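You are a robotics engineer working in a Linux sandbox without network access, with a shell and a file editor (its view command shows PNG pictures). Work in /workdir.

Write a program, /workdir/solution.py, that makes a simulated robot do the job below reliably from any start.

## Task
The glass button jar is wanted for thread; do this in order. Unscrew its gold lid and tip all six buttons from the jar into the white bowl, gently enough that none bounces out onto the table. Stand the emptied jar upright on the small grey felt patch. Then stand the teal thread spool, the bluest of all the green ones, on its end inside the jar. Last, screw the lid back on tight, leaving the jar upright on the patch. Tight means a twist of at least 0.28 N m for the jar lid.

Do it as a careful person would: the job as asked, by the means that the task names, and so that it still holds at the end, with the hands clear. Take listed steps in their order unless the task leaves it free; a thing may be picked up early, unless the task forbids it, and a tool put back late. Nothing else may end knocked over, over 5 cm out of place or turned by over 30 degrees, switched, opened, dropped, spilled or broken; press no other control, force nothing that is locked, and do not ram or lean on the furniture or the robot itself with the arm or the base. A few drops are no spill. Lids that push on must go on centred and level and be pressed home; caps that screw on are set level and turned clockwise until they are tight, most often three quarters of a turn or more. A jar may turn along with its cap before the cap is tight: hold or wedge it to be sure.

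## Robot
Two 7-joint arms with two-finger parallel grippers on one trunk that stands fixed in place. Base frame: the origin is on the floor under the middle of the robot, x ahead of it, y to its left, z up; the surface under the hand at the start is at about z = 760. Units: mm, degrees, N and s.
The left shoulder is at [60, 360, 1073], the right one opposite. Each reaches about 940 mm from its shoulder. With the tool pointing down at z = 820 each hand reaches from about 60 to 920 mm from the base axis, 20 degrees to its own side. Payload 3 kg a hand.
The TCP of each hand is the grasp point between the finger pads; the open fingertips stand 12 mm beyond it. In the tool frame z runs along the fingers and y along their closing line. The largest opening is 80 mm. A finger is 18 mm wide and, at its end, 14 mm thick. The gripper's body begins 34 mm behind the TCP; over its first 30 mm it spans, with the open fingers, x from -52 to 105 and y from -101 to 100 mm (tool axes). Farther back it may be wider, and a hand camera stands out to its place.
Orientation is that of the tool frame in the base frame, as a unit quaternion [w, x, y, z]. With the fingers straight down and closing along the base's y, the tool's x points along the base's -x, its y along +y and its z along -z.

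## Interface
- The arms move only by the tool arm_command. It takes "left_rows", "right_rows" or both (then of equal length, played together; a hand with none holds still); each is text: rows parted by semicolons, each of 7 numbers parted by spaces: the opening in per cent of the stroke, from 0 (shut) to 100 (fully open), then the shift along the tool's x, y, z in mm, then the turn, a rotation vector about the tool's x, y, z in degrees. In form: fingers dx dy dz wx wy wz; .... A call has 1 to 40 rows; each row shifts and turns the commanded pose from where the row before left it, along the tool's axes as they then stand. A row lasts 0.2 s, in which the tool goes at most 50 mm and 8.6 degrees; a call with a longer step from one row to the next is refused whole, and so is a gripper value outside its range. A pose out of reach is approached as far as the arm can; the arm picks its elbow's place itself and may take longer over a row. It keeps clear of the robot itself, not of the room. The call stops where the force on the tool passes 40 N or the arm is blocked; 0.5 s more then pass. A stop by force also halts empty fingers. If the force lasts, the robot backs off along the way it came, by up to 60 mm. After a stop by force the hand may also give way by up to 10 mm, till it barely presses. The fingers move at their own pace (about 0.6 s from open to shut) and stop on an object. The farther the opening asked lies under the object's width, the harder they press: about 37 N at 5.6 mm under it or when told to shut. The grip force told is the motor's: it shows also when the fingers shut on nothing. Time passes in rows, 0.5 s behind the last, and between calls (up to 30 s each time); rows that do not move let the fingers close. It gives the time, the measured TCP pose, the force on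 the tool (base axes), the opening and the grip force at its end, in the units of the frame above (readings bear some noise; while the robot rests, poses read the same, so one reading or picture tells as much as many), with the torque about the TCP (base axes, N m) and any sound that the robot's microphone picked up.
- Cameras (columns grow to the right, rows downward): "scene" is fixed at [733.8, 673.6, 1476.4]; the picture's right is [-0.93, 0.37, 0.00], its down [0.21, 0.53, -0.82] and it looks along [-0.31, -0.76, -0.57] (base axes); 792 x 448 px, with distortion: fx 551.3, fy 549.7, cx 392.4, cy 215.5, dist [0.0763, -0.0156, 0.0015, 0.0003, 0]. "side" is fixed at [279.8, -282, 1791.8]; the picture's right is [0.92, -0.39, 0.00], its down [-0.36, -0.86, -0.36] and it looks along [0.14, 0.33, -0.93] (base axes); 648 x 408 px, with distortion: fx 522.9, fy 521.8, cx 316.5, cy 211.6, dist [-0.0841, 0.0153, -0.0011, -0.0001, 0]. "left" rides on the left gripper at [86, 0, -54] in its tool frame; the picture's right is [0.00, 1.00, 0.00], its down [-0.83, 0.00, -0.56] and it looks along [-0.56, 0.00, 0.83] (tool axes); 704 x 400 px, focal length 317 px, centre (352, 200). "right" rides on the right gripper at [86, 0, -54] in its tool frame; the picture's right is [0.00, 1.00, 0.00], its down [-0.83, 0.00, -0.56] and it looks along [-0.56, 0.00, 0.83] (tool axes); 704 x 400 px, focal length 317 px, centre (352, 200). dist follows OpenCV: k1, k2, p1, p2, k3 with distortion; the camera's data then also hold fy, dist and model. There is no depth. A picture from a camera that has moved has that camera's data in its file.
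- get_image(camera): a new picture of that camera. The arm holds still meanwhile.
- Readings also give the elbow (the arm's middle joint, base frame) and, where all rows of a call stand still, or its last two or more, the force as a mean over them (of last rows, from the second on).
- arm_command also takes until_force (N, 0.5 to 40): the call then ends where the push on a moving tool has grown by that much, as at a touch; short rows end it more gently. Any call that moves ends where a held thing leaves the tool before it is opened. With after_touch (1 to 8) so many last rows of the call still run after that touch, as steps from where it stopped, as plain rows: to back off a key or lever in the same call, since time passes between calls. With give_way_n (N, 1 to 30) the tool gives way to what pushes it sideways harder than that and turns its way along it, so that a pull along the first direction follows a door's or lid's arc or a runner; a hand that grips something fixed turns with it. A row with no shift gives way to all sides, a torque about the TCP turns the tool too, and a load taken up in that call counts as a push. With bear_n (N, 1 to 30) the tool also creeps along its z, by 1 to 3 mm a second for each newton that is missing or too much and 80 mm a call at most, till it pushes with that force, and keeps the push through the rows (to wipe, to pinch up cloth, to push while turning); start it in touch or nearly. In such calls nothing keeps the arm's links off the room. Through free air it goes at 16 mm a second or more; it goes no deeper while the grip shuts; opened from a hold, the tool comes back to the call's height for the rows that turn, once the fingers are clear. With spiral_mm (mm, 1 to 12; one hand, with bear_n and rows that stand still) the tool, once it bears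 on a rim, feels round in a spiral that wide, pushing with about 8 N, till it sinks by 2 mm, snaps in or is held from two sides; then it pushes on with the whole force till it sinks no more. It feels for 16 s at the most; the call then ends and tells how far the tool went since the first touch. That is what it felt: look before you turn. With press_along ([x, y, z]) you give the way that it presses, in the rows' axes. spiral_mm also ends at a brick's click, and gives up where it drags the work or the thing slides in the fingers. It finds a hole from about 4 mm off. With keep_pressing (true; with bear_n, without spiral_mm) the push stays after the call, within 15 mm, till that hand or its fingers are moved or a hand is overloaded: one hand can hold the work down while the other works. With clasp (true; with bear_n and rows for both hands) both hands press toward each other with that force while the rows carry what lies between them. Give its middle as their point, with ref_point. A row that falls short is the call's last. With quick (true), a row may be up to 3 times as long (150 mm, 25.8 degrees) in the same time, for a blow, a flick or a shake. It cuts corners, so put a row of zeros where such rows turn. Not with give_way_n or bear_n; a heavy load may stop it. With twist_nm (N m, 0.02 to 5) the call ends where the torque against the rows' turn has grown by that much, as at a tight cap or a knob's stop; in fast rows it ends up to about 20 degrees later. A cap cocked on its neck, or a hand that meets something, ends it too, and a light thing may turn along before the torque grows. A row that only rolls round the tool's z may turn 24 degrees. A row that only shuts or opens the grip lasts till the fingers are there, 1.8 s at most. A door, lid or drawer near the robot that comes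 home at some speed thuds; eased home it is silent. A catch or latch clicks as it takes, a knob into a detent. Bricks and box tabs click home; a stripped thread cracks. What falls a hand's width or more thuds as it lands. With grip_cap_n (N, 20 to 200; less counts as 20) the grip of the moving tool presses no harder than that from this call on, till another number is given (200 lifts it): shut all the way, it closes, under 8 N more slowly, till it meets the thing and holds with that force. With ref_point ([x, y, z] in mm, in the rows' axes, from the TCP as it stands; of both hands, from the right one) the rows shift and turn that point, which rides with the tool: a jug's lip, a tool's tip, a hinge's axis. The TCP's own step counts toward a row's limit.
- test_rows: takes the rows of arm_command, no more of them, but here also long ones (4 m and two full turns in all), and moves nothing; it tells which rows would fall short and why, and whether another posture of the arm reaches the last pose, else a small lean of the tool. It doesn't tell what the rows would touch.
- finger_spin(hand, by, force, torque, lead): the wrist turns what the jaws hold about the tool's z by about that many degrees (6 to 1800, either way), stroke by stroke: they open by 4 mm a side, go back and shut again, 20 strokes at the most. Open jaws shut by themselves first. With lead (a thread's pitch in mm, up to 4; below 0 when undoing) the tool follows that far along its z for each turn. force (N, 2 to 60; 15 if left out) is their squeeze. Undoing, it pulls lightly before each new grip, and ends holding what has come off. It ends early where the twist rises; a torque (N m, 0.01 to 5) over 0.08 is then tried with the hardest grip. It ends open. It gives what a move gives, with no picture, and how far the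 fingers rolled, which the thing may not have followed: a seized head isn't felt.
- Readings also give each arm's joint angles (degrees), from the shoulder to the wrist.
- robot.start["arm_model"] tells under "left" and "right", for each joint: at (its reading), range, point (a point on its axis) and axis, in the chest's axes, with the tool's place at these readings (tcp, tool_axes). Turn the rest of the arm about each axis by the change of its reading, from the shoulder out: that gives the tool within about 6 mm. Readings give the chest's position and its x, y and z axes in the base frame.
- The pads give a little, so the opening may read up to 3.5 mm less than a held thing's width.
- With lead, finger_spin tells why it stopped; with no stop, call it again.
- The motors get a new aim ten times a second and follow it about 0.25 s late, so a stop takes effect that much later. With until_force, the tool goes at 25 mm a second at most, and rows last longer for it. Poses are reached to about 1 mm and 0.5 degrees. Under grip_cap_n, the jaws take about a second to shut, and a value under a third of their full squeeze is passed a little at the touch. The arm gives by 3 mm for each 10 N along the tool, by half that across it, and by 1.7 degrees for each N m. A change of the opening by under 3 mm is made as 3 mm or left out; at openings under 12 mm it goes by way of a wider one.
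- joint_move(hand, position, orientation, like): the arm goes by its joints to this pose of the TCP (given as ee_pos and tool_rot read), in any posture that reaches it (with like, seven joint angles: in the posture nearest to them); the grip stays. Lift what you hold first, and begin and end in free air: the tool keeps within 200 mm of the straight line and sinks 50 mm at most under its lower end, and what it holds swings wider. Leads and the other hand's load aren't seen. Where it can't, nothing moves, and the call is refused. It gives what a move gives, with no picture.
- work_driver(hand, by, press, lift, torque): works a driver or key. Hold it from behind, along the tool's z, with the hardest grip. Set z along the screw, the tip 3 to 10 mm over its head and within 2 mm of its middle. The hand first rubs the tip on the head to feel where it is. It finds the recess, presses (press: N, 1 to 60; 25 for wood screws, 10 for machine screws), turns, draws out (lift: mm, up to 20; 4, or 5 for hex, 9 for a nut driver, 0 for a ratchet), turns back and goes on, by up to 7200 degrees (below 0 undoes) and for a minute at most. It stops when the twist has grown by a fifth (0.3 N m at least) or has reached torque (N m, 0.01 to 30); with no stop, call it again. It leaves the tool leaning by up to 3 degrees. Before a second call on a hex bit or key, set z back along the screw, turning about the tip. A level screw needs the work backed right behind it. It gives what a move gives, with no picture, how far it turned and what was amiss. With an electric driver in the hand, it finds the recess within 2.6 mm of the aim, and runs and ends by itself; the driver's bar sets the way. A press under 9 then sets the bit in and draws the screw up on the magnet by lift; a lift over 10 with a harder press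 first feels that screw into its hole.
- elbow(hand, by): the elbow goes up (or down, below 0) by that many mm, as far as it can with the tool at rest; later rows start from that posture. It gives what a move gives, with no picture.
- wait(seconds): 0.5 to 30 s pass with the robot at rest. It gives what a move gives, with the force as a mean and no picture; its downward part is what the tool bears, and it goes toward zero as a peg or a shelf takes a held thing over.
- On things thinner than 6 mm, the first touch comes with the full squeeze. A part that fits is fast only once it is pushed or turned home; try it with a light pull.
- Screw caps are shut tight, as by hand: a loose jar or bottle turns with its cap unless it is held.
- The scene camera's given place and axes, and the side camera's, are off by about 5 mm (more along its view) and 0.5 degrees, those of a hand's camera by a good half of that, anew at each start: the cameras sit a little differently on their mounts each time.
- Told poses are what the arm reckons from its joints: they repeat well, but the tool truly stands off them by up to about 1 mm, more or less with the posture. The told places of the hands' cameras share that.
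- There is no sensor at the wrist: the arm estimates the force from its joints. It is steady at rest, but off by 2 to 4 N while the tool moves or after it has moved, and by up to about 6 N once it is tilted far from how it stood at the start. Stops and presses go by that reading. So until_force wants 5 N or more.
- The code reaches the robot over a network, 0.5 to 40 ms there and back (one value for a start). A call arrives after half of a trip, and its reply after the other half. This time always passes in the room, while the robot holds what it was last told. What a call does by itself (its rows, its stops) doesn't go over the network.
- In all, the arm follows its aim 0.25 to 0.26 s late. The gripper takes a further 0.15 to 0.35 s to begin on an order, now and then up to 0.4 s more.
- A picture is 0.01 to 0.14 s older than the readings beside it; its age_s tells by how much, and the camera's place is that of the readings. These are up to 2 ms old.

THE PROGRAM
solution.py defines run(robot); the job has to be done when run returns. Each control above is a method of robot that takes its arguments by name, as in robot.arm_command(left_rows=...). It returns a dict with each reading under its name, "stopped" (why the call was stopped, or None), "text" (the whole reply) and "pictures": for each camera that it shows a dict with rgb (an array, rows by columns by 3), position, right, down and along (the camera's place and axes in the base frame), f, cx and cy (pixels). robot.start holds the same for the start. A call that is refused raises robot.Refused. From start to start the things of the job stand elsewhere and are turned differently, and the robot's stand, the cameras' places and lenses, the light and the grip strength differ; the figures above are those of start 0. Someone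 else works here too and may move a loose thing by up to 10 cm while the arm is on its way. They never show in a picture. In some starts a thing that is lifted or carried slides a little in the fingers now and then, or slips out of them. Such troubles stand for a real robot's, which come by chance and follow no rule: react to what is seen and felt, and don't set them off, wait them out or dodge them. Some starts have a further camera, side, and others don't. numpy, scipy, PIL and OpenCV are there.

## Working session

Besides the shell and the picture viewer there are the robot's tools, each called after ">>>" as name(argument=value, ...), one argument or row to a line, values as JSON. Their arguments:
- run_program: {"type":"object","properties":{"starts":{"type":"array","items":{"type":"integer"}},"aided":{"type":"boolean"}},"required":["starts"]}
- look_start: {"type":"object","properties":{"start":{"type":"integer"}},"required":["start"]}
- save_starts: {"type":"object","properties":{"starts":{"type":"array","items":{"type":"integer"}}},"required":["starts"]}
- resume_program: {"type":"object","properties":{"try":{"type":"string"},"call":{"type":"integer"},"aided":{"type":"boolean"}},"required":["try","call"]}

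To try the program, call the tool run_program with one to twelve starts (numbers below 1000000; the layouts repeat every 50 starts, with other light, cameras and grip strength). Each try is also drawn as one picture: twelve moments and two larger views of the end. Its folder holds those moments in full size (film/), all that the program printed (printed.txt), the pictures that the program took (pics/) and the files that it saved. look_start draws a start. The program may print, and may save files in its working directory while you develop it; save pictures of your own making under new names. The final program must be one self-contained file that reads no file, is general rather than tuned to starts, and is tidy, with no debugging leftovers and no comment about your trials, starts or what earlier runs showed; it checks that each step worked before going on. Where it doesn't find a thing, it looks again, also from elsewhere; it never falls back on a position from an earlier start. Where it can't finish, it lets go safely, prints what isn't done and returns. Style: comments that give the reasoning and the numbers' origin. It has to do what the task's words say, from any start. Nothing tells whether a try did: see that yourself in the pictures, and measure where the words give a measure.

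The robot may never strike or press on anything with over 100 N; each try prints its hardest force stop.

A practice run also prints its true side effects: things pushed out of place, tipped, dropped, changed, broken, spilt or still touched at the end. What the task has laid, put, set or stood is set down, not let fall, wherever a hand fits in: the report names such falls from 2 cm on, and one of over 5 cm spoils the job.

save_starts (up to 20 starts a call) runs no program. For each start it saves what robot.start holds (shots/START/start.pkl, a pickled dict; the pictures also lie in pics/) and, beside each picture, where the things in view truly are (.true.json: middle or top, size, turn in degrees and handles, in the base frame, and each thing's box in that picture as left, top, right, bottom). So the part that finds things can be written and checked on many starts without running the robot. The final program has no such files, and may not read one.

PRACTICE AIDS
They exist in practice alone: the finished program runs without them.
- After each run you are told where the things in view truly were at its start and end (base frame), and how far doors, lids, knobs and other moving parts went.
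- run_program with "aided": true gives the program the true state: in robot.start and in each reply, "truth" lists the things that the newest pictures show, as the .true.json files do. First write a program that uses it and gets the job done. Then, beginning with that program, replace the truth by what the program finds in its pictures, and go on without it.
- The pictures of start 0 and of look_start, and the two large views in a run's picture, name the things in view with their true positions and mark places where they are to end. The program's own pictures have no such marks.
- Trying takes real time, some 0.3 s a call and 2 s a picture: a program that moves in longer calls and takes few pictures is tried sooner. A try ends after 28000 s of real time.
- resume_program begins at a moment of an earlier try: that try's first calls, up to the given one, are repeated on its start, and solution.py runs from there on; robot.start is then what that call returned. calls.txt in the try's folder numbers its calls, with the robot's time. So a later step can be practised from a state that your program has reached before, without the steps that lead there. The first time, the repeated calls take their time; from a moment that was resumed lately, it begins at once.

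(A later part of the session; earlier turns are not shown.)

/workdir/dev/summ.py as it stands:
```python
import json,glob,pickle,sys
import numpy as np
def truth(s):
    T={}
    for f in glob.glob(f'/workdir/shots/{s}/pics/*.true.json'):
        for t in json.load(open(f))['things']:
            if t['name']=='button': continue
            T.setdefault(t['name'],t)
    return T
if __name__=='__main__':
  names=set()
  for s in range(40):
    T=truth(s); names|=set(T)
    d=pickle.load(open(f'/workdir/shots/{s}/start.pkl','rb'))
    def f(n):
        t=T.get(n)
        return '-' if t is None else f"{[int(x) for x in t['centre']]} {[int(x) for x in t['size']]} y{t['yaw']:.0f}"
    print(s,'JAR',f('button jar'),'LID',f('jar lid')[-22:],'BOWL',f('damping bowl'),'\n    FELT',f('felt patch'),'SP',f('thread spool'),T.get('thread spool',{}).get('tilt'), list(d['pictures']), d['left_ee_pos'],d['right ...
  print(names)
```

```bash
cd /workdir; cat > dev/mont.py <<'E'
import sys,cv2,numpy as np
def mont(files,out,cols=2,scale=1.0):
    ims=[cv2.imread(f) for f in files]
    h=max(i.shape[0] for i in ims); w=max(i.shape[1] for i in ims)
    rows=(len(ims)+cols-1)//cols
    M=np.zeros((rows*h,cols*w,3),np.uint8)
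    for k,(i,f) in enumerate(zip(ims,files)):
        r,c=divmod(k,cols); M[r*h:r*h+i.shape[0],c*w:c*w+i.shape[1]]=i
        cv2.putText(M,'/'.join(f.split('/')[-3:]),(c*w+3,r*h+14),0,0.45,(0,255,255),1)
    if scale!=1: M=cv2.resize(M,None,fx=scale,fy=scale,interpolation=cv2.INTER_AREA if scale<1 else cv2.INTER_CUBIC)
    cv2.imwrite(out,M)
if __name__=='__main__':
    mont(sys.argv[4:],sys.argv[1],int(sys.argv[2]),float(sys.argv[3]))
E
python3 dev/mont.py /tmp/a.png 2 1 shots/{1,2,3,4,6,10}/pics/000_left.png; python3 dev/mont.py /tmp/b.png 2 1 shots/{1,2,3,4,6,10}/pics/000_scene.png
python3 - <<'E'
import sys; sys.path.insert(0,'dev')
from summ import truth
for s in range(0,12):
    T=truth(s)
    print(s,[(n.replace(' green thread spool',''),t['centre'],t.get('size'),t.get('yaw')) for n,t in T.items() if 'spool' in n])
for s in range(0,6):
    T=truth(s)
    print(s,[(n,t['centre'],t.get('size'),t.get('yaw')) for n,t in T.items() if 'spool' not in n])
E
```

```text
0 [('thread spool', [858.0, 39.0, 778.0], [35.0, 35.0, 56.0], 31.0), ('moss', [668.0, 178.0, 775.0], [31.0, 31.0, 58.0], 34.0), ('forest', [696.0, 195.0, 775.0], [31.0, 31.0, 58.0], 33.0)]
1 [('thread spool', [758.0, 139.0, 778.0], [35.0, 35.0, 56.0], 31.0), ('moss', [568.0, 278.0, 775.0], [31.0, 31.0, 58.0], 34.0), ('forest', [596.0, 295.0, 775.0], [31.0, 31.0, 58.0], 33.0)]
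2 [('thread spool', [708.0, 139.0, 778.0], [35.0, 35.0, 56.0], 31.0), ('taped forest', [604.0, 226.0, 776.0], [32.0, 32.0, 59.0], 33.0), ('forest', [578.0, 208.0, 775.0], [31.0, 31.0, 59.0], 33.0), ('taped jade', [630.0, 242.0, 775.0], [30.0, 30.0, 59.0], 33.0)]
3 [('thread spool', [758.0, 139.0, 778.0], [35.0, 35.0, 56.0], 31.0), ('forest', [601.0, 194.0, 775.0], [29.0, 29.0, 58.0], 33.0), ('taped forest', [654.0, 226.0, 776.0], [32.0, 32.0, 59.0], 33.0), ('moss', [568.0, 278.0, 775.0], [31.0, 31.0, 58.0], 34.0), ('taped bottle', [636.0, 136.0, 777.0], [34.0, 34.0, 55.0], 34.0)]
4 [('thread spool', [808.0, 139.0, 778.0], [35.0, 35.0, 56.0], 31.0), ('leaf', [690.0, 69.0, 777.0], [35.0, 35.0, 56.0], 33.0), ('moss', [618.0, 278.0, 775.0], [31.0, 31.0, 58.0], 34.0), ('taped bottle', [659.0, 116.0, 777.0], [34.0, 34.0, 56.0], 34.0), ('forest', [646.0, 295.0, 775.0], [31.0, 31.0, 58.0], 33.0)]
5 [('thread spool', [758.0, 89.0, 778.0], [35.0, 35.0, 56.0], 31.0)]
6 [('thread spool', [758.0, 189.0, 778.0], [35.0, 35.0, 56.0], 31.0), ('moss', [568.0, 328.0, 775.0], [31.0, 31.0, 58.0], 34.0), ('forest', [596.0, 345.0, 775.0], [31.0, 31.0, 58.0], 33.0)]
7 [('thread spool', [808.0, 139.0, 778.0], [35.0, 35.0, 56.0], 31.0), ('moss', [618.0, 278.0, 775.0], [31.0, 31.0, 58.0], 34.0), ('leaf', [690.0, 69.0, 777.0], [35.0, 35.0, 56.0], 33.0), ('forest', [646.0, 295.0, 775.0], [31.0, 31.0, 58.0], 33.0)]
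8 [('thread spool', [808.0, 139.0, 778.0], [35.0, 35.0, 56.0], 31.0), ('moss', [618.0, 278.0, 775.0], [31.0, 31.0, 58.0], 34.0), ('forest', [646.0, 295.0, 775.0], [31.0, 31.0, 58.0], 33.0)]
9 [('thread spool', [758.0, 89.0, 778.0], [35.0, 35.0, 56.0], 31.0), ('moss', [568.0, 228.0, 775.0], [31.0, 31.0, 58.0], 34.0)]
10 [('thread spool', [758.0, 189.0, 778.0], [35.0, 35.0, 56.0], 31.0), ('leaf', [640.0, 119.0, 777.0], [35.0, 35.0, 56.0], 33.0), ('moss', [568.0, 328.0, 775.0], [31.0, 31.0, 58.0], 34.0), ('taped bottle', [609.0, 166.0, 777.0], [34.0, 34.0, 56.0], 34.0), ('forest', [596.0, 345.0, 775.0], [31.0, 31.0, 58.0], 33.0)]
11 [('thread spool', [708.0, 139.0, 778.0], [35.0, 35.0, 56.0], 31.0), ('leaf', [590.0, 69.0, 777.0], [35.0, 35.0, 56.0], 33.0), ('moss', [518.0, 278.0, 775.0], [31.0, 31.0, 58.0], 34.0), ('forest', [546.0, 295.0, 775.0], [31.0, 31.0, 58.0], 33.0), ('taped bottle', [559.0, 116.0, 777.0], [34.0, 34.0, 56.0], 34.0)]
0 [('button jar', [430.0, 71.0, 809.0], [64.0, 64.0, 98.0], -178.0), ('damping bowl', [607.0, -220.0, 786.0], [120.0, 117.0, 51.0], -13.0), ('felt patch', [375.0, 200.0, 761.0], [73.0, 103.0, 3.0], -65.0), ('jar lid', [430.0, 71.0, 854.0], [54.0, 54.0, 15.0], -178.0), ('snap press lever', [862.0, -310.0, 1070.0], None, None), ('lint roller', [719.0, 296.0, 785.0], [214.0, 32.0, 32.0], 1.0), ('tailors chalk', [652.0, -370.0, 763.0], [43.0, 40.0, 7.0], -70.0)]
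1 [('button jar', [339.0, -18.0, 809.0], [64.0, 64.0, 98.0], -24.0), ('damping bowl', [372.0, -281.0, 786.0], [120.0, 117.0, 51.0], 147.0), ('felt patch', [336.0, 448.0, 761.0], [73.0, 103.0, 3.0], 133.0), ('snap press lever', [762.0, -210.0, 1070.0], None, None), ('press ram', [822.0, -210.0, 922.0], None, None), ('sticky tape roll', [692.0, -283.0, 805.0], [52.0, 50.0, 52.0], -8.0), ('handwheel', [705.0, 581.0, 975.0], None, None), ('tape dispenser', [670.0, -280.0, 787.0], [150.0, 58.0, 54.0], -8.0), ('bobbin winder shaft', [695.0, 640.0, 1039.0], None, None), ('tailors chalk', [552.0, -269.0, 763.0], [43.0, 40.0, 7.0], -70.0), ('lint roller', [619.0, 396.0, 785.0], [214.0, 32.0, 32.0], 1.0), ('stitch length dial', [644.0, 651.0, 978.0], None, None)]
2 [('button jar', [370.0, -19.0, 809.0], [64.0, 64.0, 98.0], 5.0), ('damping bowl', [351.0, -218.0, 786.0], [120.0, 117.0, 51.0], -48.0), ('felt patch', [268.0, 169.0, 761.0], [73.0, 103.0, 3.0], 119.0), ('snap press lever', [712.0, -210.0, 1070.0], None, None), ('press ram', [772.0, -210.0, 922.0], None, None), ('jar lid', [370.0, -19.0, 854.0], [54.0, 54.0, 15.0], 5.0), ('sticky tape roll', [642.0, -283.0, 805.0], [52.0, 50.0, 52.0], -8.0), ('tailors chalk', [502.0, -269.0, 763.0], [43.0, 40.0, 7.0], -70.0), ('tape dispenser', [620.0, -280.0, 787.0], [150.0, 58.0, 54.0], -8.0), ('snap fastener', [641.0, -143.0, 766.0], [15.0, 15.0, 4.0], -90.0)]
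3 [('button jar', [282.0, -119.0, 809.0], [64.0, 64.0, 98.0], 161.0), ('damping bowl', [445.0, -102.0, 786.0], [120.0, 117.0, 51.0], 37.0), ('felt patch', [356.0, 311.0, 761.0], [73.0, 103.0, 3.0], -160.0), ('snap press lever', [762.0, -210.0, 1070.0], None, None)]
4 [('button jar', [403.0, 240.0, 809.0], [64.0, 64.0, 98.0], -97.0), ('damping bowl', [387.0, -303.0, 786.0], [120.0, 117.0, 51.0], 130.0), ('felt patch', [503.0, 224.0, 761.0], [73.0, 103.0, 3.0], 145.0), ('jar lid', [403.0, 240.0, 854.0], [54.0, 54.0, 15.0], -97.0), ('snap press lever', [812.0, -210.0, 1070.0], None, None), ('lint roller', [669.0, 396.0, 785.0], [214.0, 32.0, 32.0], 1.0), ('handwheel', [755.0, 581.0, 975.0], None, None)]
5 [('button jar', [519.0, -11.0, 809.0], [64.0, 64.0, 98.0], 168.0), ('damping bowl', [385.0, -235.0, 786.0], [120.0, 117.0, 51.0], 14.0), ('felt patch', [338.0, 270.0, 761.0], [73.0, 103.0, 3.0], 176.0), ('snap press lever', [762.0, -260.0, 1070.0], None, None), ('press ram', [822.0, -260.0, 922.0], None, None), ('jar lid', [519.0, -11.0, 854.0], [54.0, 54.0, 15.0], 168.0), ('sticky tape roll', [692.0, -333.0, 805.0], [52.0, 50.0, 52.0], -8.0), ('snap fastener', [691.0, -193.0, 766.0], [15.0, 15.0, 4.0], -90.0)]
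```

View /tmp/a.png

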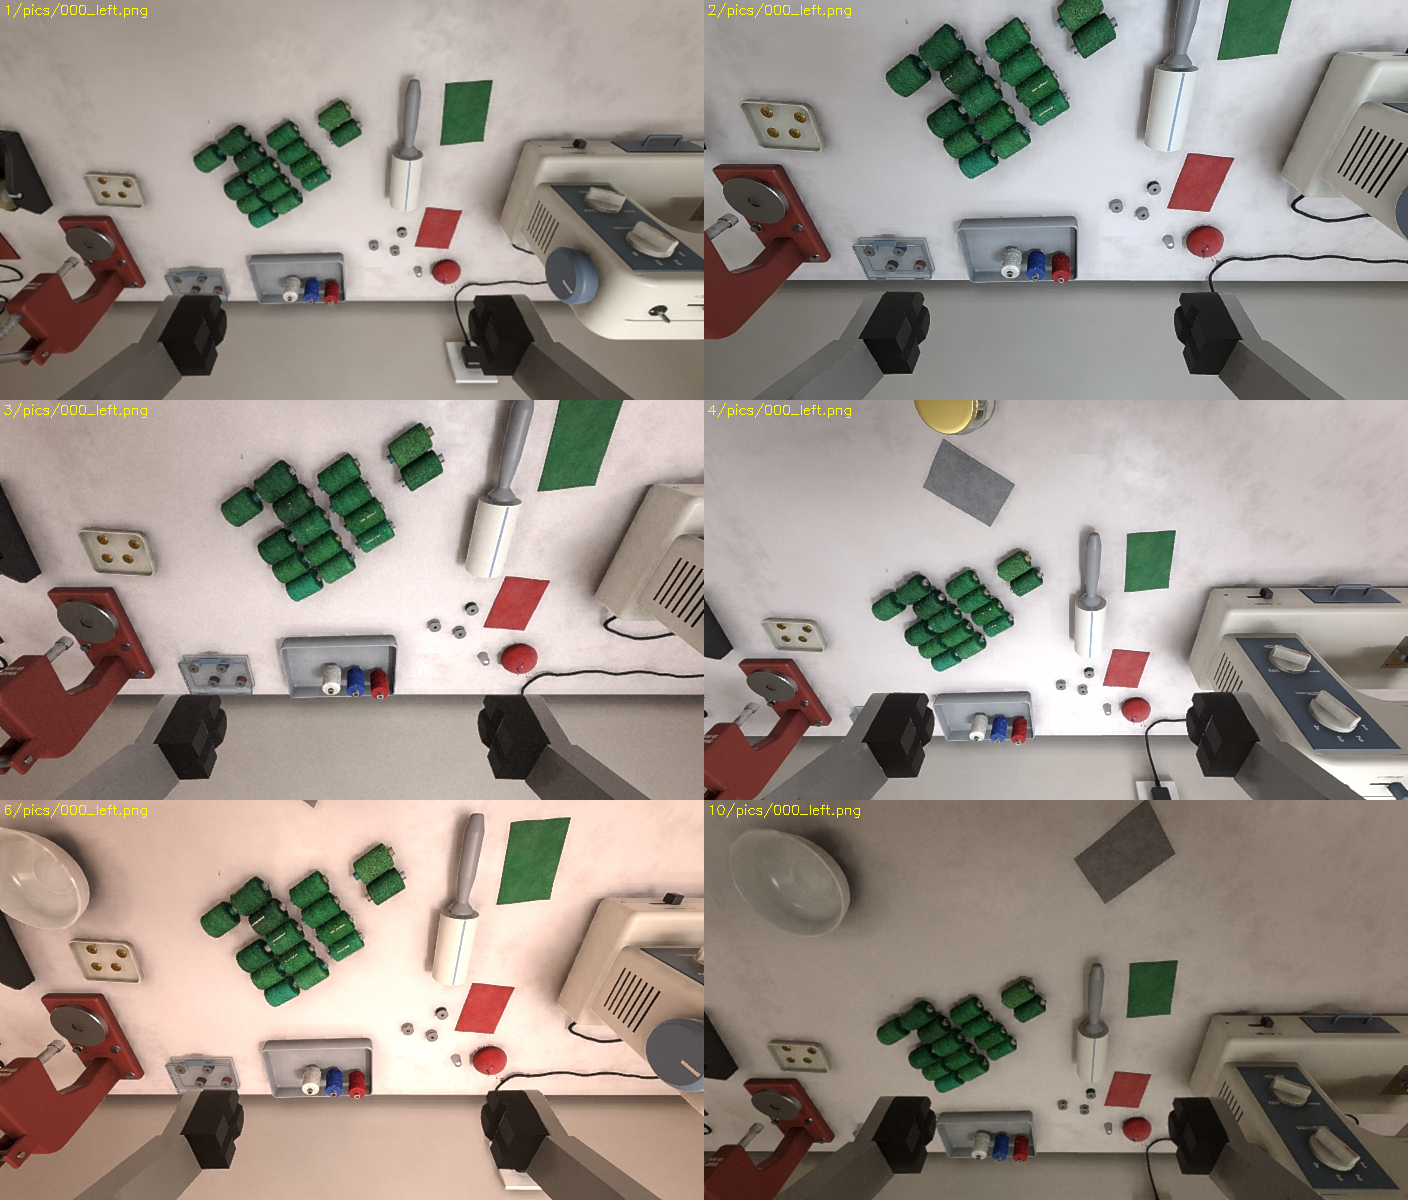

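View /tmp/b.png

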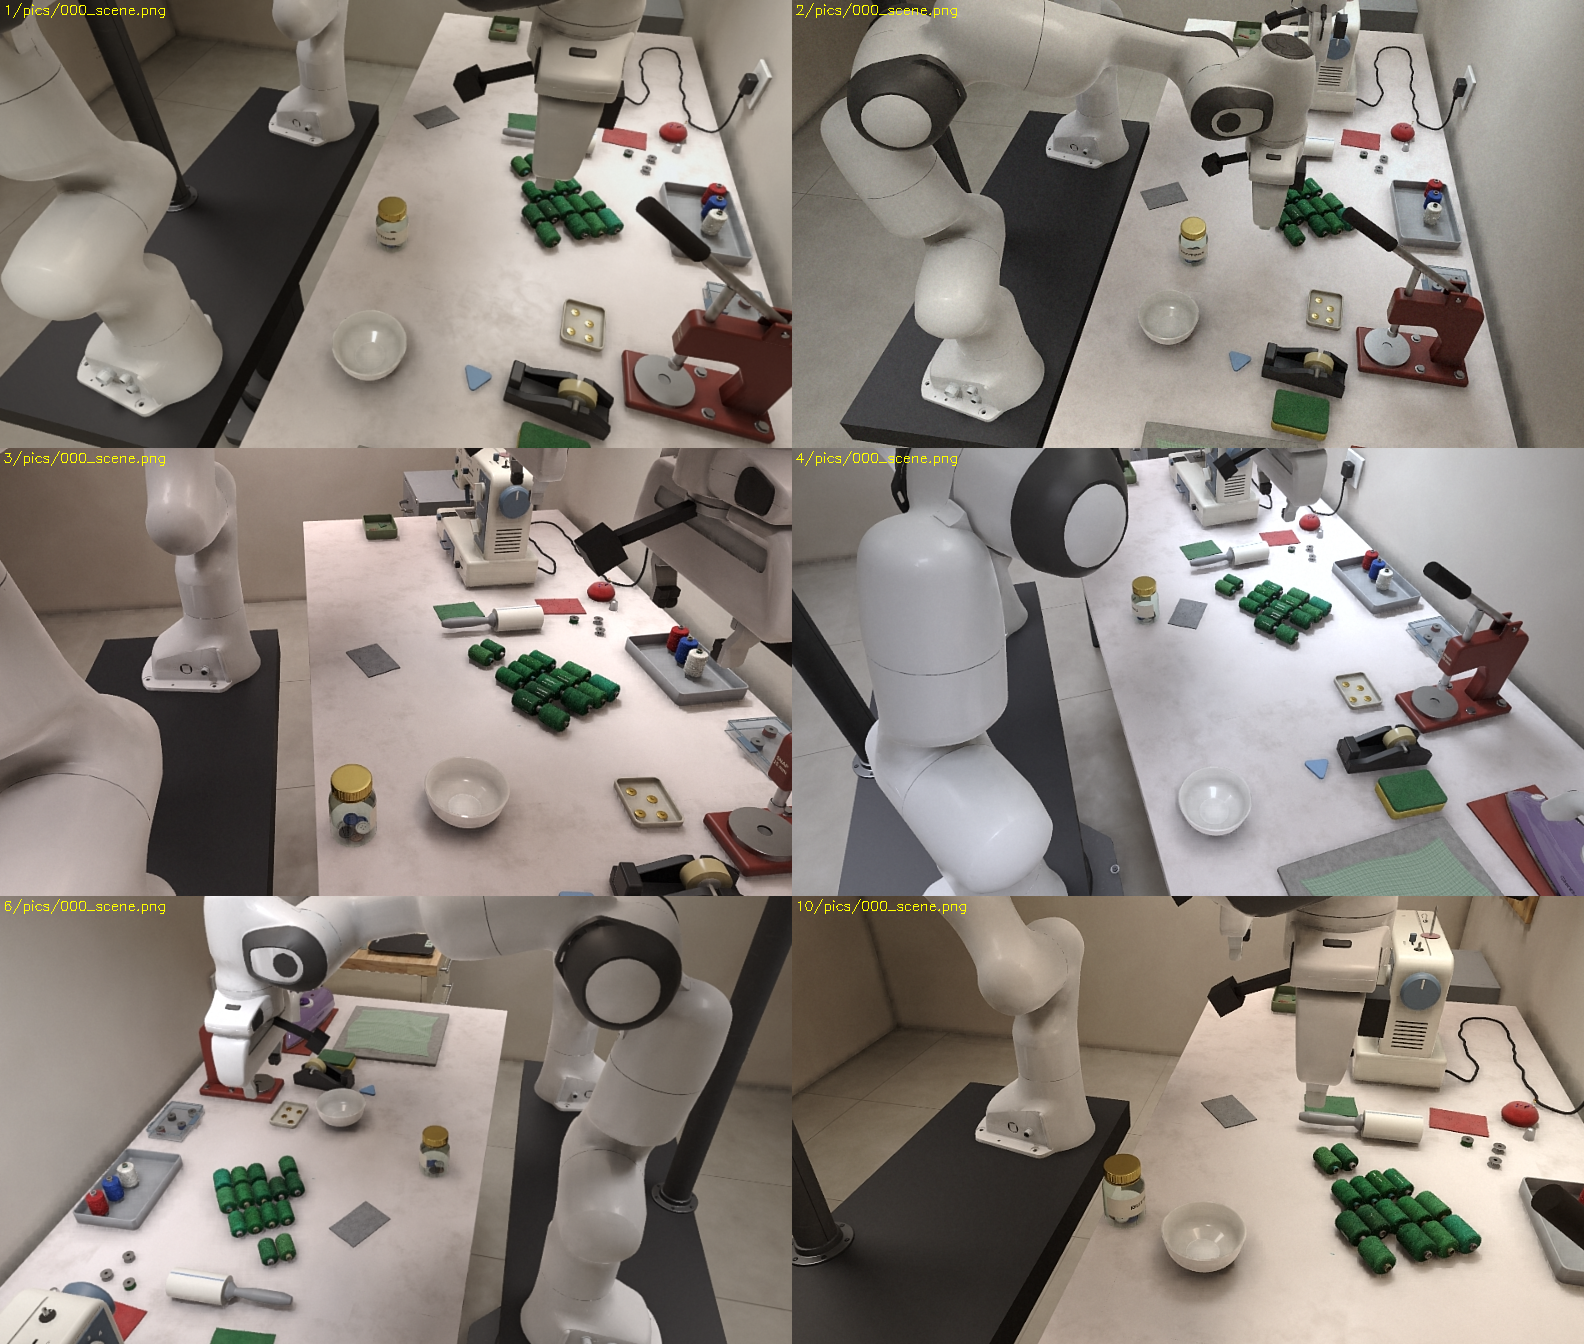

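```bash
cd /workdir; cat > dev/lib0.py <<'E'
import numpy as np, cv2, pickle, time
from scipy.spatial.transform import Rotation as Rot
np.set_printoptions(precision=2, suppress=True, linewidth=160)
def A(*a): return np.array(a, float)
def unit(v): v=np.asarray(v,float); return v/np.linalg.norm(v)
def q2R(q): return Rot.from_quat([q[1],q[2],q[3],q[0]]).as_matrix()
def R2q(R): x,y,z,w=Rot.from_matrix(R).as_quat(); return [float(w),float(x),float(y),float(z)]
def rot(axis,deg): return Rot.from_rotvec(unit(axis)*np.radians(deg)).as_matrix()
DOWN=np.diag([-1.,1,-1])
def tool(yaw,lean=0):
    """yaw: heading of the tool's -x when it points down; lean>0: fingers swing toward that heading (camera on the lower side); lean<0: camera up"""
    return rot([0,0,1],yaw)@rot([0,1,0],-lean)@DOWN
CAM_P=A(86,0,-54); CAM_R=np.array([[0,1,0],[-.8276,0,-.5613],[-.5613,0,.8276]]).T
def cam_pose(pos,along,right):
    along=unit(along); right=unit(np.asarray(right,float)-along*np.dot(right,along)); down=np.cross(along,right)
    R=np.array([right,down,along]).T@CAM_R.T
    return np.asarray(pos,float)-R@CAM_P,R
class Bot:
    def __init__(s,robot):
        s.r=robot; s.last=dict(robot.start); s.grip={h:min(100,robot.start[h+'_opening']/0.8) for h in('left','right')}; s.n=0
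    def upd(s,r):
        s.last.update({k:v for k,v in r.items()}); return r
    def pose(s,h): return np.array(s.last[h+'_ee_pos'],float),q2R(s.last[h+'_tool_rot'])
    def rows(s,h,poses,grip=None,step=45,turn=8,start=None):
        p,R=start or s.pose(h); out=[]; g=s.grip[h] if grip is None else grip
        for p1,R1 in poses:
            p1=np.asarray(p1,float); w=Rot.from_matrix(R.T@R1).as_rotvec()
            n=max(1,int(np.ceil(max(np.linalg.norm(p1-p)/step,np.degrees(np.linalg.norm(w))/turn))))
            d=(p1-p)/n
            for i in range(n):
                out.append([g,*(R.T@d),*np.degrees(w/n)]); R=R@Rot.from_rotvec(w/n).as_matrix()
            p=p1
        return out
    @staticmethod
    def txt(rows): return '; '.join(' '.join('%.3f'%x for x in r) for r in rows)
    def cmd(s,h,rows,**k):
        s.grip[h]=rows[-1][0]
        for i in range(0,len(rows),40):
            r=s.upd(s.r.arm_command(**{h+'_rows':s.txt(rows[i:i+40])},**k))
            if r['stopped']: print('STOP',h,r['stopped']); break
        return r
    def go(s,h,p,R=None,grip=None,step=45,turn=8,via=(),**k):
        R=s.pose(h)[1] if R is None else R
        r=s.cmd(h,s.rows(h,list(via)+[(p,R)],grip,step,turn),**k)
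        p1,R1=s.pose(h); e=np.linalg.norm(p1-p); a=np.degrees(Rot.from_matrix(R.T@R1).magnitude())
        if e>2 or a>1: print('go err',h,p1-p,round(a,1),'q',s.last[h+'_joint angles'])
        return r
    def jm(s,h,p,R,like=None):
        k={} if like is None else {'like':[float(x) for x in like]}
        return s.upd(s.r.joint_move(hand=h,position=[float(x) for x in p],orientation=R2q(R),**k))
    def fingers(s,h,g,**k): return s.cmd(h,[[g,0,0,0,0,0,0]],**k)
    def test(s,h,poses,**k):
        return s.r.test_rows(**{h+'_rows':s.txt(s.rows(h,poses,**k)[:40])})
    def pic(s,c,name=None):
        r=s.r.get_image(camera=c); p=r['pictures'][c]
        if 'truth' in r: s.last['truth']=r['truth']
        if name:
            cv2.imwrite(name+'.png',p['rgb'][...,::-1]); q=dict(p); q['state']={k:v for k,v in s.last.items() if k not in('pictures','text')}; pickle.dump(q,open(name+'.pkl','wb'))
        return p
    def show(s,h,tag=''):
        L=s.last; print(tag,h,'t',L['t'],'p',L[h+'_ee_pos'],'F',L[h+'_force'],'M',L[h+'_moment'],'op',L[h+'_opening'],'gf',L[h+'_grip_force'],'q',L[h+'_joint angles'])
E
cat > dev/x1.py <<'E'
def run(robot):
    b=Bot(robot); print(robot.start.keys())
    sp=A(858,39,778)
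    h='left'
    p,R=cam_pose(A(800,60,1010),[0,0,-1],[0,1,0])
    print(b.test(h,[(p,R)])['text'])
    r=b.go(h,p,R); print(r['text']); print(r.keys(), r['pictures'].keys())
    b.pic(h,'s_top')
    p,R=cam_pose(A(830,40,935),sp-A(830,40,935),[0,1,0]); b.go(h,p,R); b.show(h); b.pic(h,'s_top2')
    b.go(h,A(850,40,850),tool(0)); b.show(h); b.pic(h,'s_3')
    b.go(h,A(850,40,830),tool(31)); b.show(h); b.pic(h,'s_4')
    b.go(h,A(858,39,830),tool(-59)); b.show(h); b.pic(h,'s_5')
    b.go(h,A(800,100,1000),tool(0))
    b.go(h,A(430,150,1000),tool(-90)); b.show(h)
    b.go(h,A(430,100,900),tool(-90,0)); b.show(h); b.pic(h,'j_1')
    b.go(h,A(430,150,860),tool(-90,30),via=[(A(430,150,900),tool(-90,0))]); b.show(h); b.pic(h,'j_2')
    b.go(h,A(430,150,1000),tool(-90)); b.show(h)
    # right hand seen by the left camera
    b.go('right',A(500,-100,1000),tool(0)); b.show('right')
    for i,(c,al,rt) in enumerate([(A(480,200,1060),[0,-1,0],[1,0,0])]):
        p,R=cam_pose(c,al,rt); print(b.test(h,[(p,R)])['text']); b.go(h,p,R); b.show(h); b.pic(h,'h_%d'%i)
        b.go('right',A(500,-100,1000),tool(90)); b.show('right'); b.pic(h,'h_90')
        b.go('right',A(500,-100,1000),tool(-90),via=[(A(500,-100,1000),tool(0))]); b.show('right'); b.pic(h,'h_m90')
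        b.go('right',A(500,-100,1000),tool(-90),grip=0); b.fingers('right',0); b.pic(h,'h_m90c')
E
cat dev/lib0.py dev/x1.py > solution.py
```

```text
(no output)
```

>>> run_program(
  starts=[0],
  aided=true,
)

```text
start 0: the program ran to its end; ended at 30 s after 29 calls; force stops 0; side effects: none; picture: runs/003_start0/film.png
truly, at the start (base frame, mm): button jar middle [430.0, 71.0, 809.0], turned -178.0 degrees; damping bowl middle [607.0, -220.0, 786.0], turned -13.0 degrees; button middle [416.0, 70.0, 766.0], turned -178.0 degrees; button middle [437.0, 59.0, 766.0], turned -138.0 degrees; button middle [436.0, 83.0, 766.0], turned -98.0 degrees; button middle [424.0, 59.0, 769.0], turned -58.0 degrees; button middle [444.0, 71.0, 769.0], turned -18.0 degrees; button middle [423.0, 83.0, 769.0], turned 22.0 degrees; felt patch middle [375.0, 200.0, 761.0], turned -65.0 degrees; thread spool middle [858.0, 39.0, 778.0], turned 31.0 degrees; jar lid middle [430.0, 71.0, 854.0], turned -178.0 degrees; snap press lever middle [862.0, -310.0, 1070.0], turned to -0.0 degrees (shut 0.0, open 32.0); moss green thread spool middle [668.0, 178.0, 775.0], turned 34.0 degrees; lint roller middle [719.0, 296.0, 785.0], turned 1.0 degrees; forest green thread spool middle [696.0, 195.0, 775.0], turned 33.0 degrees; tailors chalk middle [652.0, -370.0, 763.0], turned -70.0 degrees
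truly, at the end (base frame, mm): button jar middle [430.0, 71.0, 809.0], turned -178.0 degrees; damping bowl middle [607.0, -220.0, 786.0], turned -13.0 degrees; button middle [416.0, 70.0, 766.0], turned -178.0 degrees; button middle [437.0, 59.0, 766.0], turned -138.0 degrees; button middle [436.0, 83.0, 766.0], turned -98.0 degrees; button middle [424.0, 59.0, 769.0], turned -58.0 degrees; button middle [444.0, 71.0, 769.0], turned -18.0 degrees; felt patch middle [375.0, 200.0, 761.0], turned -65.0 degrees; thread spool middle [858.0, 39.0, 778.0], turned 31.0 degrees; jar lid middle [430.0, 71.0, 854.0], turned -178.0 degrees; taped bottle green thread spool middle [709.0, 16.0, 777.0], turned 34.0 degrees; leaf green thread spool middle [740.0, -31.0, 777.0], turned 33.0 degrees; taped bottle green thread spool middle [736.0, 36.0, 777.0], turned 34.0 degrees; forest green thread spool middle [701.0, 94.0, 775.0], turned 33.0 degrees; taped jade green thread spool middle [764.0, 56.0, 777.0], turned 34.0 degrees; forest green thread spool middle [728.0, 108.0, 775.0], turned 33.0 degrees
truly, parts that move: snap press lever turns from 0 (shut) to 32 (open) degrees: -0 at the start, -0 to -0 on the way, -0 at the end
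nt', 'left_opening', 'left_grip_force', 'left_joint angles', 'left_elbow', 'left hand out of reach, approached as far as the arm can', 'right_ee_pos', 'right_tool_rot', 'right_force', 'right_moment', 'right_opening', 'right_grip_force', 'right_joint angles', 'right_elbow', "left joints allow a turn about the tool's z of", 'chest position', 'chest axes', 'truth', 'pictures']) dict_keys([])
go err left [-157.85   73.38  125.54] 1.1 q [15.8, 65.0, 7.8, 27.6, 0.8, 109.5, 20.7]
 left t 3.2 p [728.7, 112.8, 976.2] F [1.5, -2.2, -1.2] M [0.15, 0.18, 0.06] op 79.9 gf 0.1 q [15.8, 65.0, 7.8, 27.6, 0.8, 109.5, 20.7]
go err left [-117.    69.   120.2] 22.3 q [15.9, 65.5, 7.9, 27.5, 0.7, 108.0, 20.6]
 left t 3.9 p [733.0, 109.0, 970.2] F [1.3, -3.1, 0.5] M [0.16, 0.17, 0.04] op 79.9 gf 0.1 q [15.9, 65.5, 7.9, 27.5, 0.7, 108.0, 20.6]
go err left [-107.7   62.5  126. ] 34.1 q [16.8, 68.7, 7.3, 23.7, 0.5, 106.2, 23.6]
 left t 4.7 p [742.3, 102.5, 956.0] F [0.2, -3.3, -2.0] M [0.38, 0.15, 0.01] op 79.9 gf 0.0 q [16.8, 68.7, 7.3, 23.7, 0.5, 106.2, 23.6]
go err left [-114.1   63.1  120.9] 63.3 q [16.6, 66.7, 7.4, 28.2, 0.1, 103.6, 22.1]
 left t 5.4 p [743.9, 102.1, 950.9] F [0.5, -2.4, -0.4] M [0.2, 0.02, 0.13] op 79.9 gf 0.1 q [16.6, 66.7, 7.4, 28.2, 0.1, 103.6, 22.1]
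go err left [ 1.1 -1.1 -1.4] 0.4 q [12.4, -15.9, 17.2, 146.9, 6.4, 48.2, -65.2]
 left t 10.3 p [431.1, 148.9, 998.6] F [0.2, -1.1, -0.7] M [0.06, -0.07, 0.0] op 79.9 gf 0.0 q [12.4, -15.9, 17.2, 146.9, 6.4, 48.2, -65.2]
 left t 12.2 p [428.8, 101.6, 900.0] F [2.0, -1.7, -1.4] M [0.15, 0.14, 0.06] op 79.9 gf 0.1 q [13.3, 1.0, 21.7, 146.8, -0.8, 32.3, -54.3]
 left t 14.0 p [430.0, 150.0, 860.4] F [3.3, -1.5, 0.7] M [0.09, 0.26, -0.04] op 79.9 gf 0.0 q [10.4, 4.1, 16.7, 151.7, 69.7, 27.0, -127.5]
 left t 15.4 p [430.5, 150.8, 999.6] F [1.5, -3.0, -0.7] M [0.35, 0.08, -0.03] op 79.9 gf 0.0 q [5.7, -16.8, 23.7, 146.8, 8.9, 49.0, -67.4]
 right t 16.8 p [500.3, -99.8, 999.3] F [1.5, -2.3, 0.3] M [0.28, 0.21, -0.04] op 79.9 gf 0.0 q [18.8, -1.1, 11.8, 131.2, 0.1, 49.9, 30.6]
every row is in reach
 left t 18.7 p [480.4, 106.1, 1102.2] F [2.5, 0.2, -0.4] M [-0.12, 0.18, -0.03] op 79.9 gf 0.0 q [17.7, -15.8, -0.9, 140.8, 67.6, 58.8, -113.8]
 right t 21.6 p [500.0, -100.0, 999.8] F [-0.6, -1.5, -0.9] M [0.1, 0.03, 0.0] op 79.9 gf 0.1 q [19.4, -1.1, 11.1, 131.1, 0.3, 50.2, -60.0]
 right t 28.5 p [500.3, -100.2, 1000.1] F [-0.1, -1.2, -0.5] M [0.23, 0.26, 0.0] op 79.9 gf 0.0 q [-61.7, -39.2, 85.3, 128.2, 44.5, 64.0, 89.8]
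```

```bash
cd /workdir; ls runs/003_start0 runs/003_start0/*/; head -c 3000 runs/003_start0/printed.txt; cat runs/003_start0/calls.txt | cut -c1-150 | head; cd runs/003_start0; python3 ../../dev/mont.py /tmp/a.png 2 1.3 s_top.png s_4.png j_1.png j_2.png;  python3 ../../dev/mont.py /tmp/b.png 2 1.3 h_0.png h_90.png h_m90.png h_m90c.png
```

```text
runs/003_start0:
calls.txt
film
film.png
h_0.pkl
h_0.png
h_90.pkl
h_90.png
h_m90.pkl
h_m90.png
h_m90c.pkl
h_m90c.png
j_1.pkl
j_1.png
j_2.pkl
j_2.png
pics
printed.txt
s_3.pkl
s_3.png
s_4.pkl
s_4.png
s_5.pkl
s_5.png
s_top.pkl
s_top.png
s_top2.pkl
s_top2.png
solution.py

runs/003_start0/film/:
00_0s.png
01_0s.png
02_5s.png
03_5s.png
04_12s.png
05_12s.png
06_19s.png
07_19s.png
08_28s.png
09_28s.png
10_30s.png
11_30s.png

runs/003_start0/pics/:
000_left.json
000_left.png
000_right.json
000_right.png
000_scene.json
000_scene.png
000_side.json
000_side.png
003_left.json
003_left.png
005_left.json
005_left.png
007_left.json
007_left.png
009_left.json
009_left.png
012_left.json
012_left.png
017_left.json
017_left.png
019_left.json
019_left.png
025_left.json
025_left.png
027_left.json
027_left.png
030_left.json
030_left.png
033_left.json
033_left.png
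dict_keys(['stopped', 'text', 't', 'left_ee_pos', 'left_tool_rot', 'left_force', 'left_moment', 'left_opening', 'left_grip_force', 'left_joint angles', 'left_elbow', 'right_ee_pos', 'right_tool_rot', 'right_force', 'right_moment', 'right_opening', 'right_grip_force', 'right_joint angles', 'right_elbow', 'chest position', 'chest axes', 'truth', 'pictures', 'arm_model'])
left hand would fall short: row 7, 8, 9, 10 (row 7: the arm is stretched; short by 10.0 mm and 1.0 degrees; no clear posture reaches the last pose from here)
go err left [-112.96   52.9    59.36] 11.0 q [15.5, 63.6, 8.1, 30.1, 0.7, 108.4, 20.7]
t: 2.3
left_ee_pos: [727.9, 112.9, 976.4]
left_tool_rot: [-0.201, 0.0, 0.98, 0.002]
left_force: [1.5, -2.2, -0.3]
left_moment: [0.09, 0.19, 0.13]
left_opening: 79.9
left_grip_force: 0.0
left_joint angles: [15.5, 63.6, 8.1, 30.1, 0.7, 108.4, 20.7]
left_elbow: [365.0, 262.9, 1141.0]
left hand out of reach, approached as far as the arm can: row 7 (row 7: the arm is stretched; short by 10.0 mm and 1.0 degrees)
right_ee_pos: [558.8, -190.1, 1106.9]
right_tool_rot: [0.0, 0.0, 1.0, 0.0]
right_force: [0.6, -0.2, -0.8]
right_moment: [-0.04, 0.12, 0.01]
right_opening: 79.9
right_grip_force: 0.0
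right_joint angles: [13.4, -5.1, 5.2, 119.1, 0.5, 65.9, 18.5]
right_elbow: [110.9, -340.2, 1394.9]
left joints allow a turn about the tool's z of: [230.0, -100.0]
chest position: [0.1, -0.0, 1073.0]
chest axes: [[1.0, 0.0, 0.0], [0.0, 1.0, 0.0], [0.0, 0.0, 1.0]]
dict_keys(['stopped', 'text', 't', 'left_ee_pos', 'left_tool_rot', 'left_force', 'left_moment', 'left_opening', 'left_grip_force', 'left_joint angles', 'left_elbow', 'left hand out of reach, approached as far as the arm can', 'right_ee_pos', 'right_tool_rot', 'right_force', 'right_moment', 'right_opening', 'right_grip_force', 'right_joint angles', 'right_elbow', "left joints allow a turn about the tool's z of", 'chest position', 'chest axes', 'truth', 'pictures']) dict_keys([])
go err left [-157.85   73.38  125.54] 1.1 q [15.8, 65.0, 7.8, 27.6, 0.8, 109.5, 20.7]
 left t 3.2 p [728.7, 112.8, 976.2] F [1.5, -2.2, -1.2] M [0.15, 0.18, 0.06] op 79.9 gf 0.1 q [15.8, 65.0, 7.8, 27.6, 0.8, 109.5, 20.7]
go err left [-117.    69.   120.2] 22.3 q [15.9, 65.5, 7.9, 27.5, 0.7, 108.0, 20.6]
 left t 3.9 p [733.0, 109.0, 970.2] F [1.3, -3.1, 0.5] M [0.16, 0.17, 0.04] op 79.9 gf 0.1 q [15.9, 65.5, 7.9, 27.5, 0.7, 108.0, 20.6]
go err left [-107.7   62.5  126. ] 34.1 q [16.8, 68.7, 7.3, 23.7, 0.5, 106.2, 23.6]
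 left t 4.7 p [742.3, 102.5, 956.0] F [0.2, -3.3, -2.0] M [0.38, 0.15, 0.01] op 79.9 gf 0.0 q [16.8, 68.7, 7.3, 23.7, 0.5, 106.2, 23.6]
go err left [-114.1   63.1  120.9] 63.3 q [16.6, 66.7, 7.4, 28.2, 0.1, 103.6, 22.1]
 left t 5.4 p [743.9, 102.1, 950.9] F [0.5, -2.4, -0.4] M [0.2, 0.02, 0.13] op 79.9 gf 0.1 q [16.6, 66.7, 7.4, 28.2, 0.1, 103.6, 22.1]
go err left [ 1.1 -1.1 -1.4] 0.4 q [12.4, -15.9, 17.2, 146.9, 6.4, 48.2, -65.2]
 left t 10.3 p [431.1, 148.9, 998.6] F [0.2, -1.1, -0.7] M [0.06, -0.07, 0.0] op 79.91 0.1 s test_rows
2 2.3 s arm_command
3 2.3 s get_image
4 3.2 s arm_command
5 3.2 s get_image
6 3.9 s arm_command
7 3.9 s get_image
8 4.7 s arm_command
9 4.7 s get_image
10 5.4 s arm_command
```

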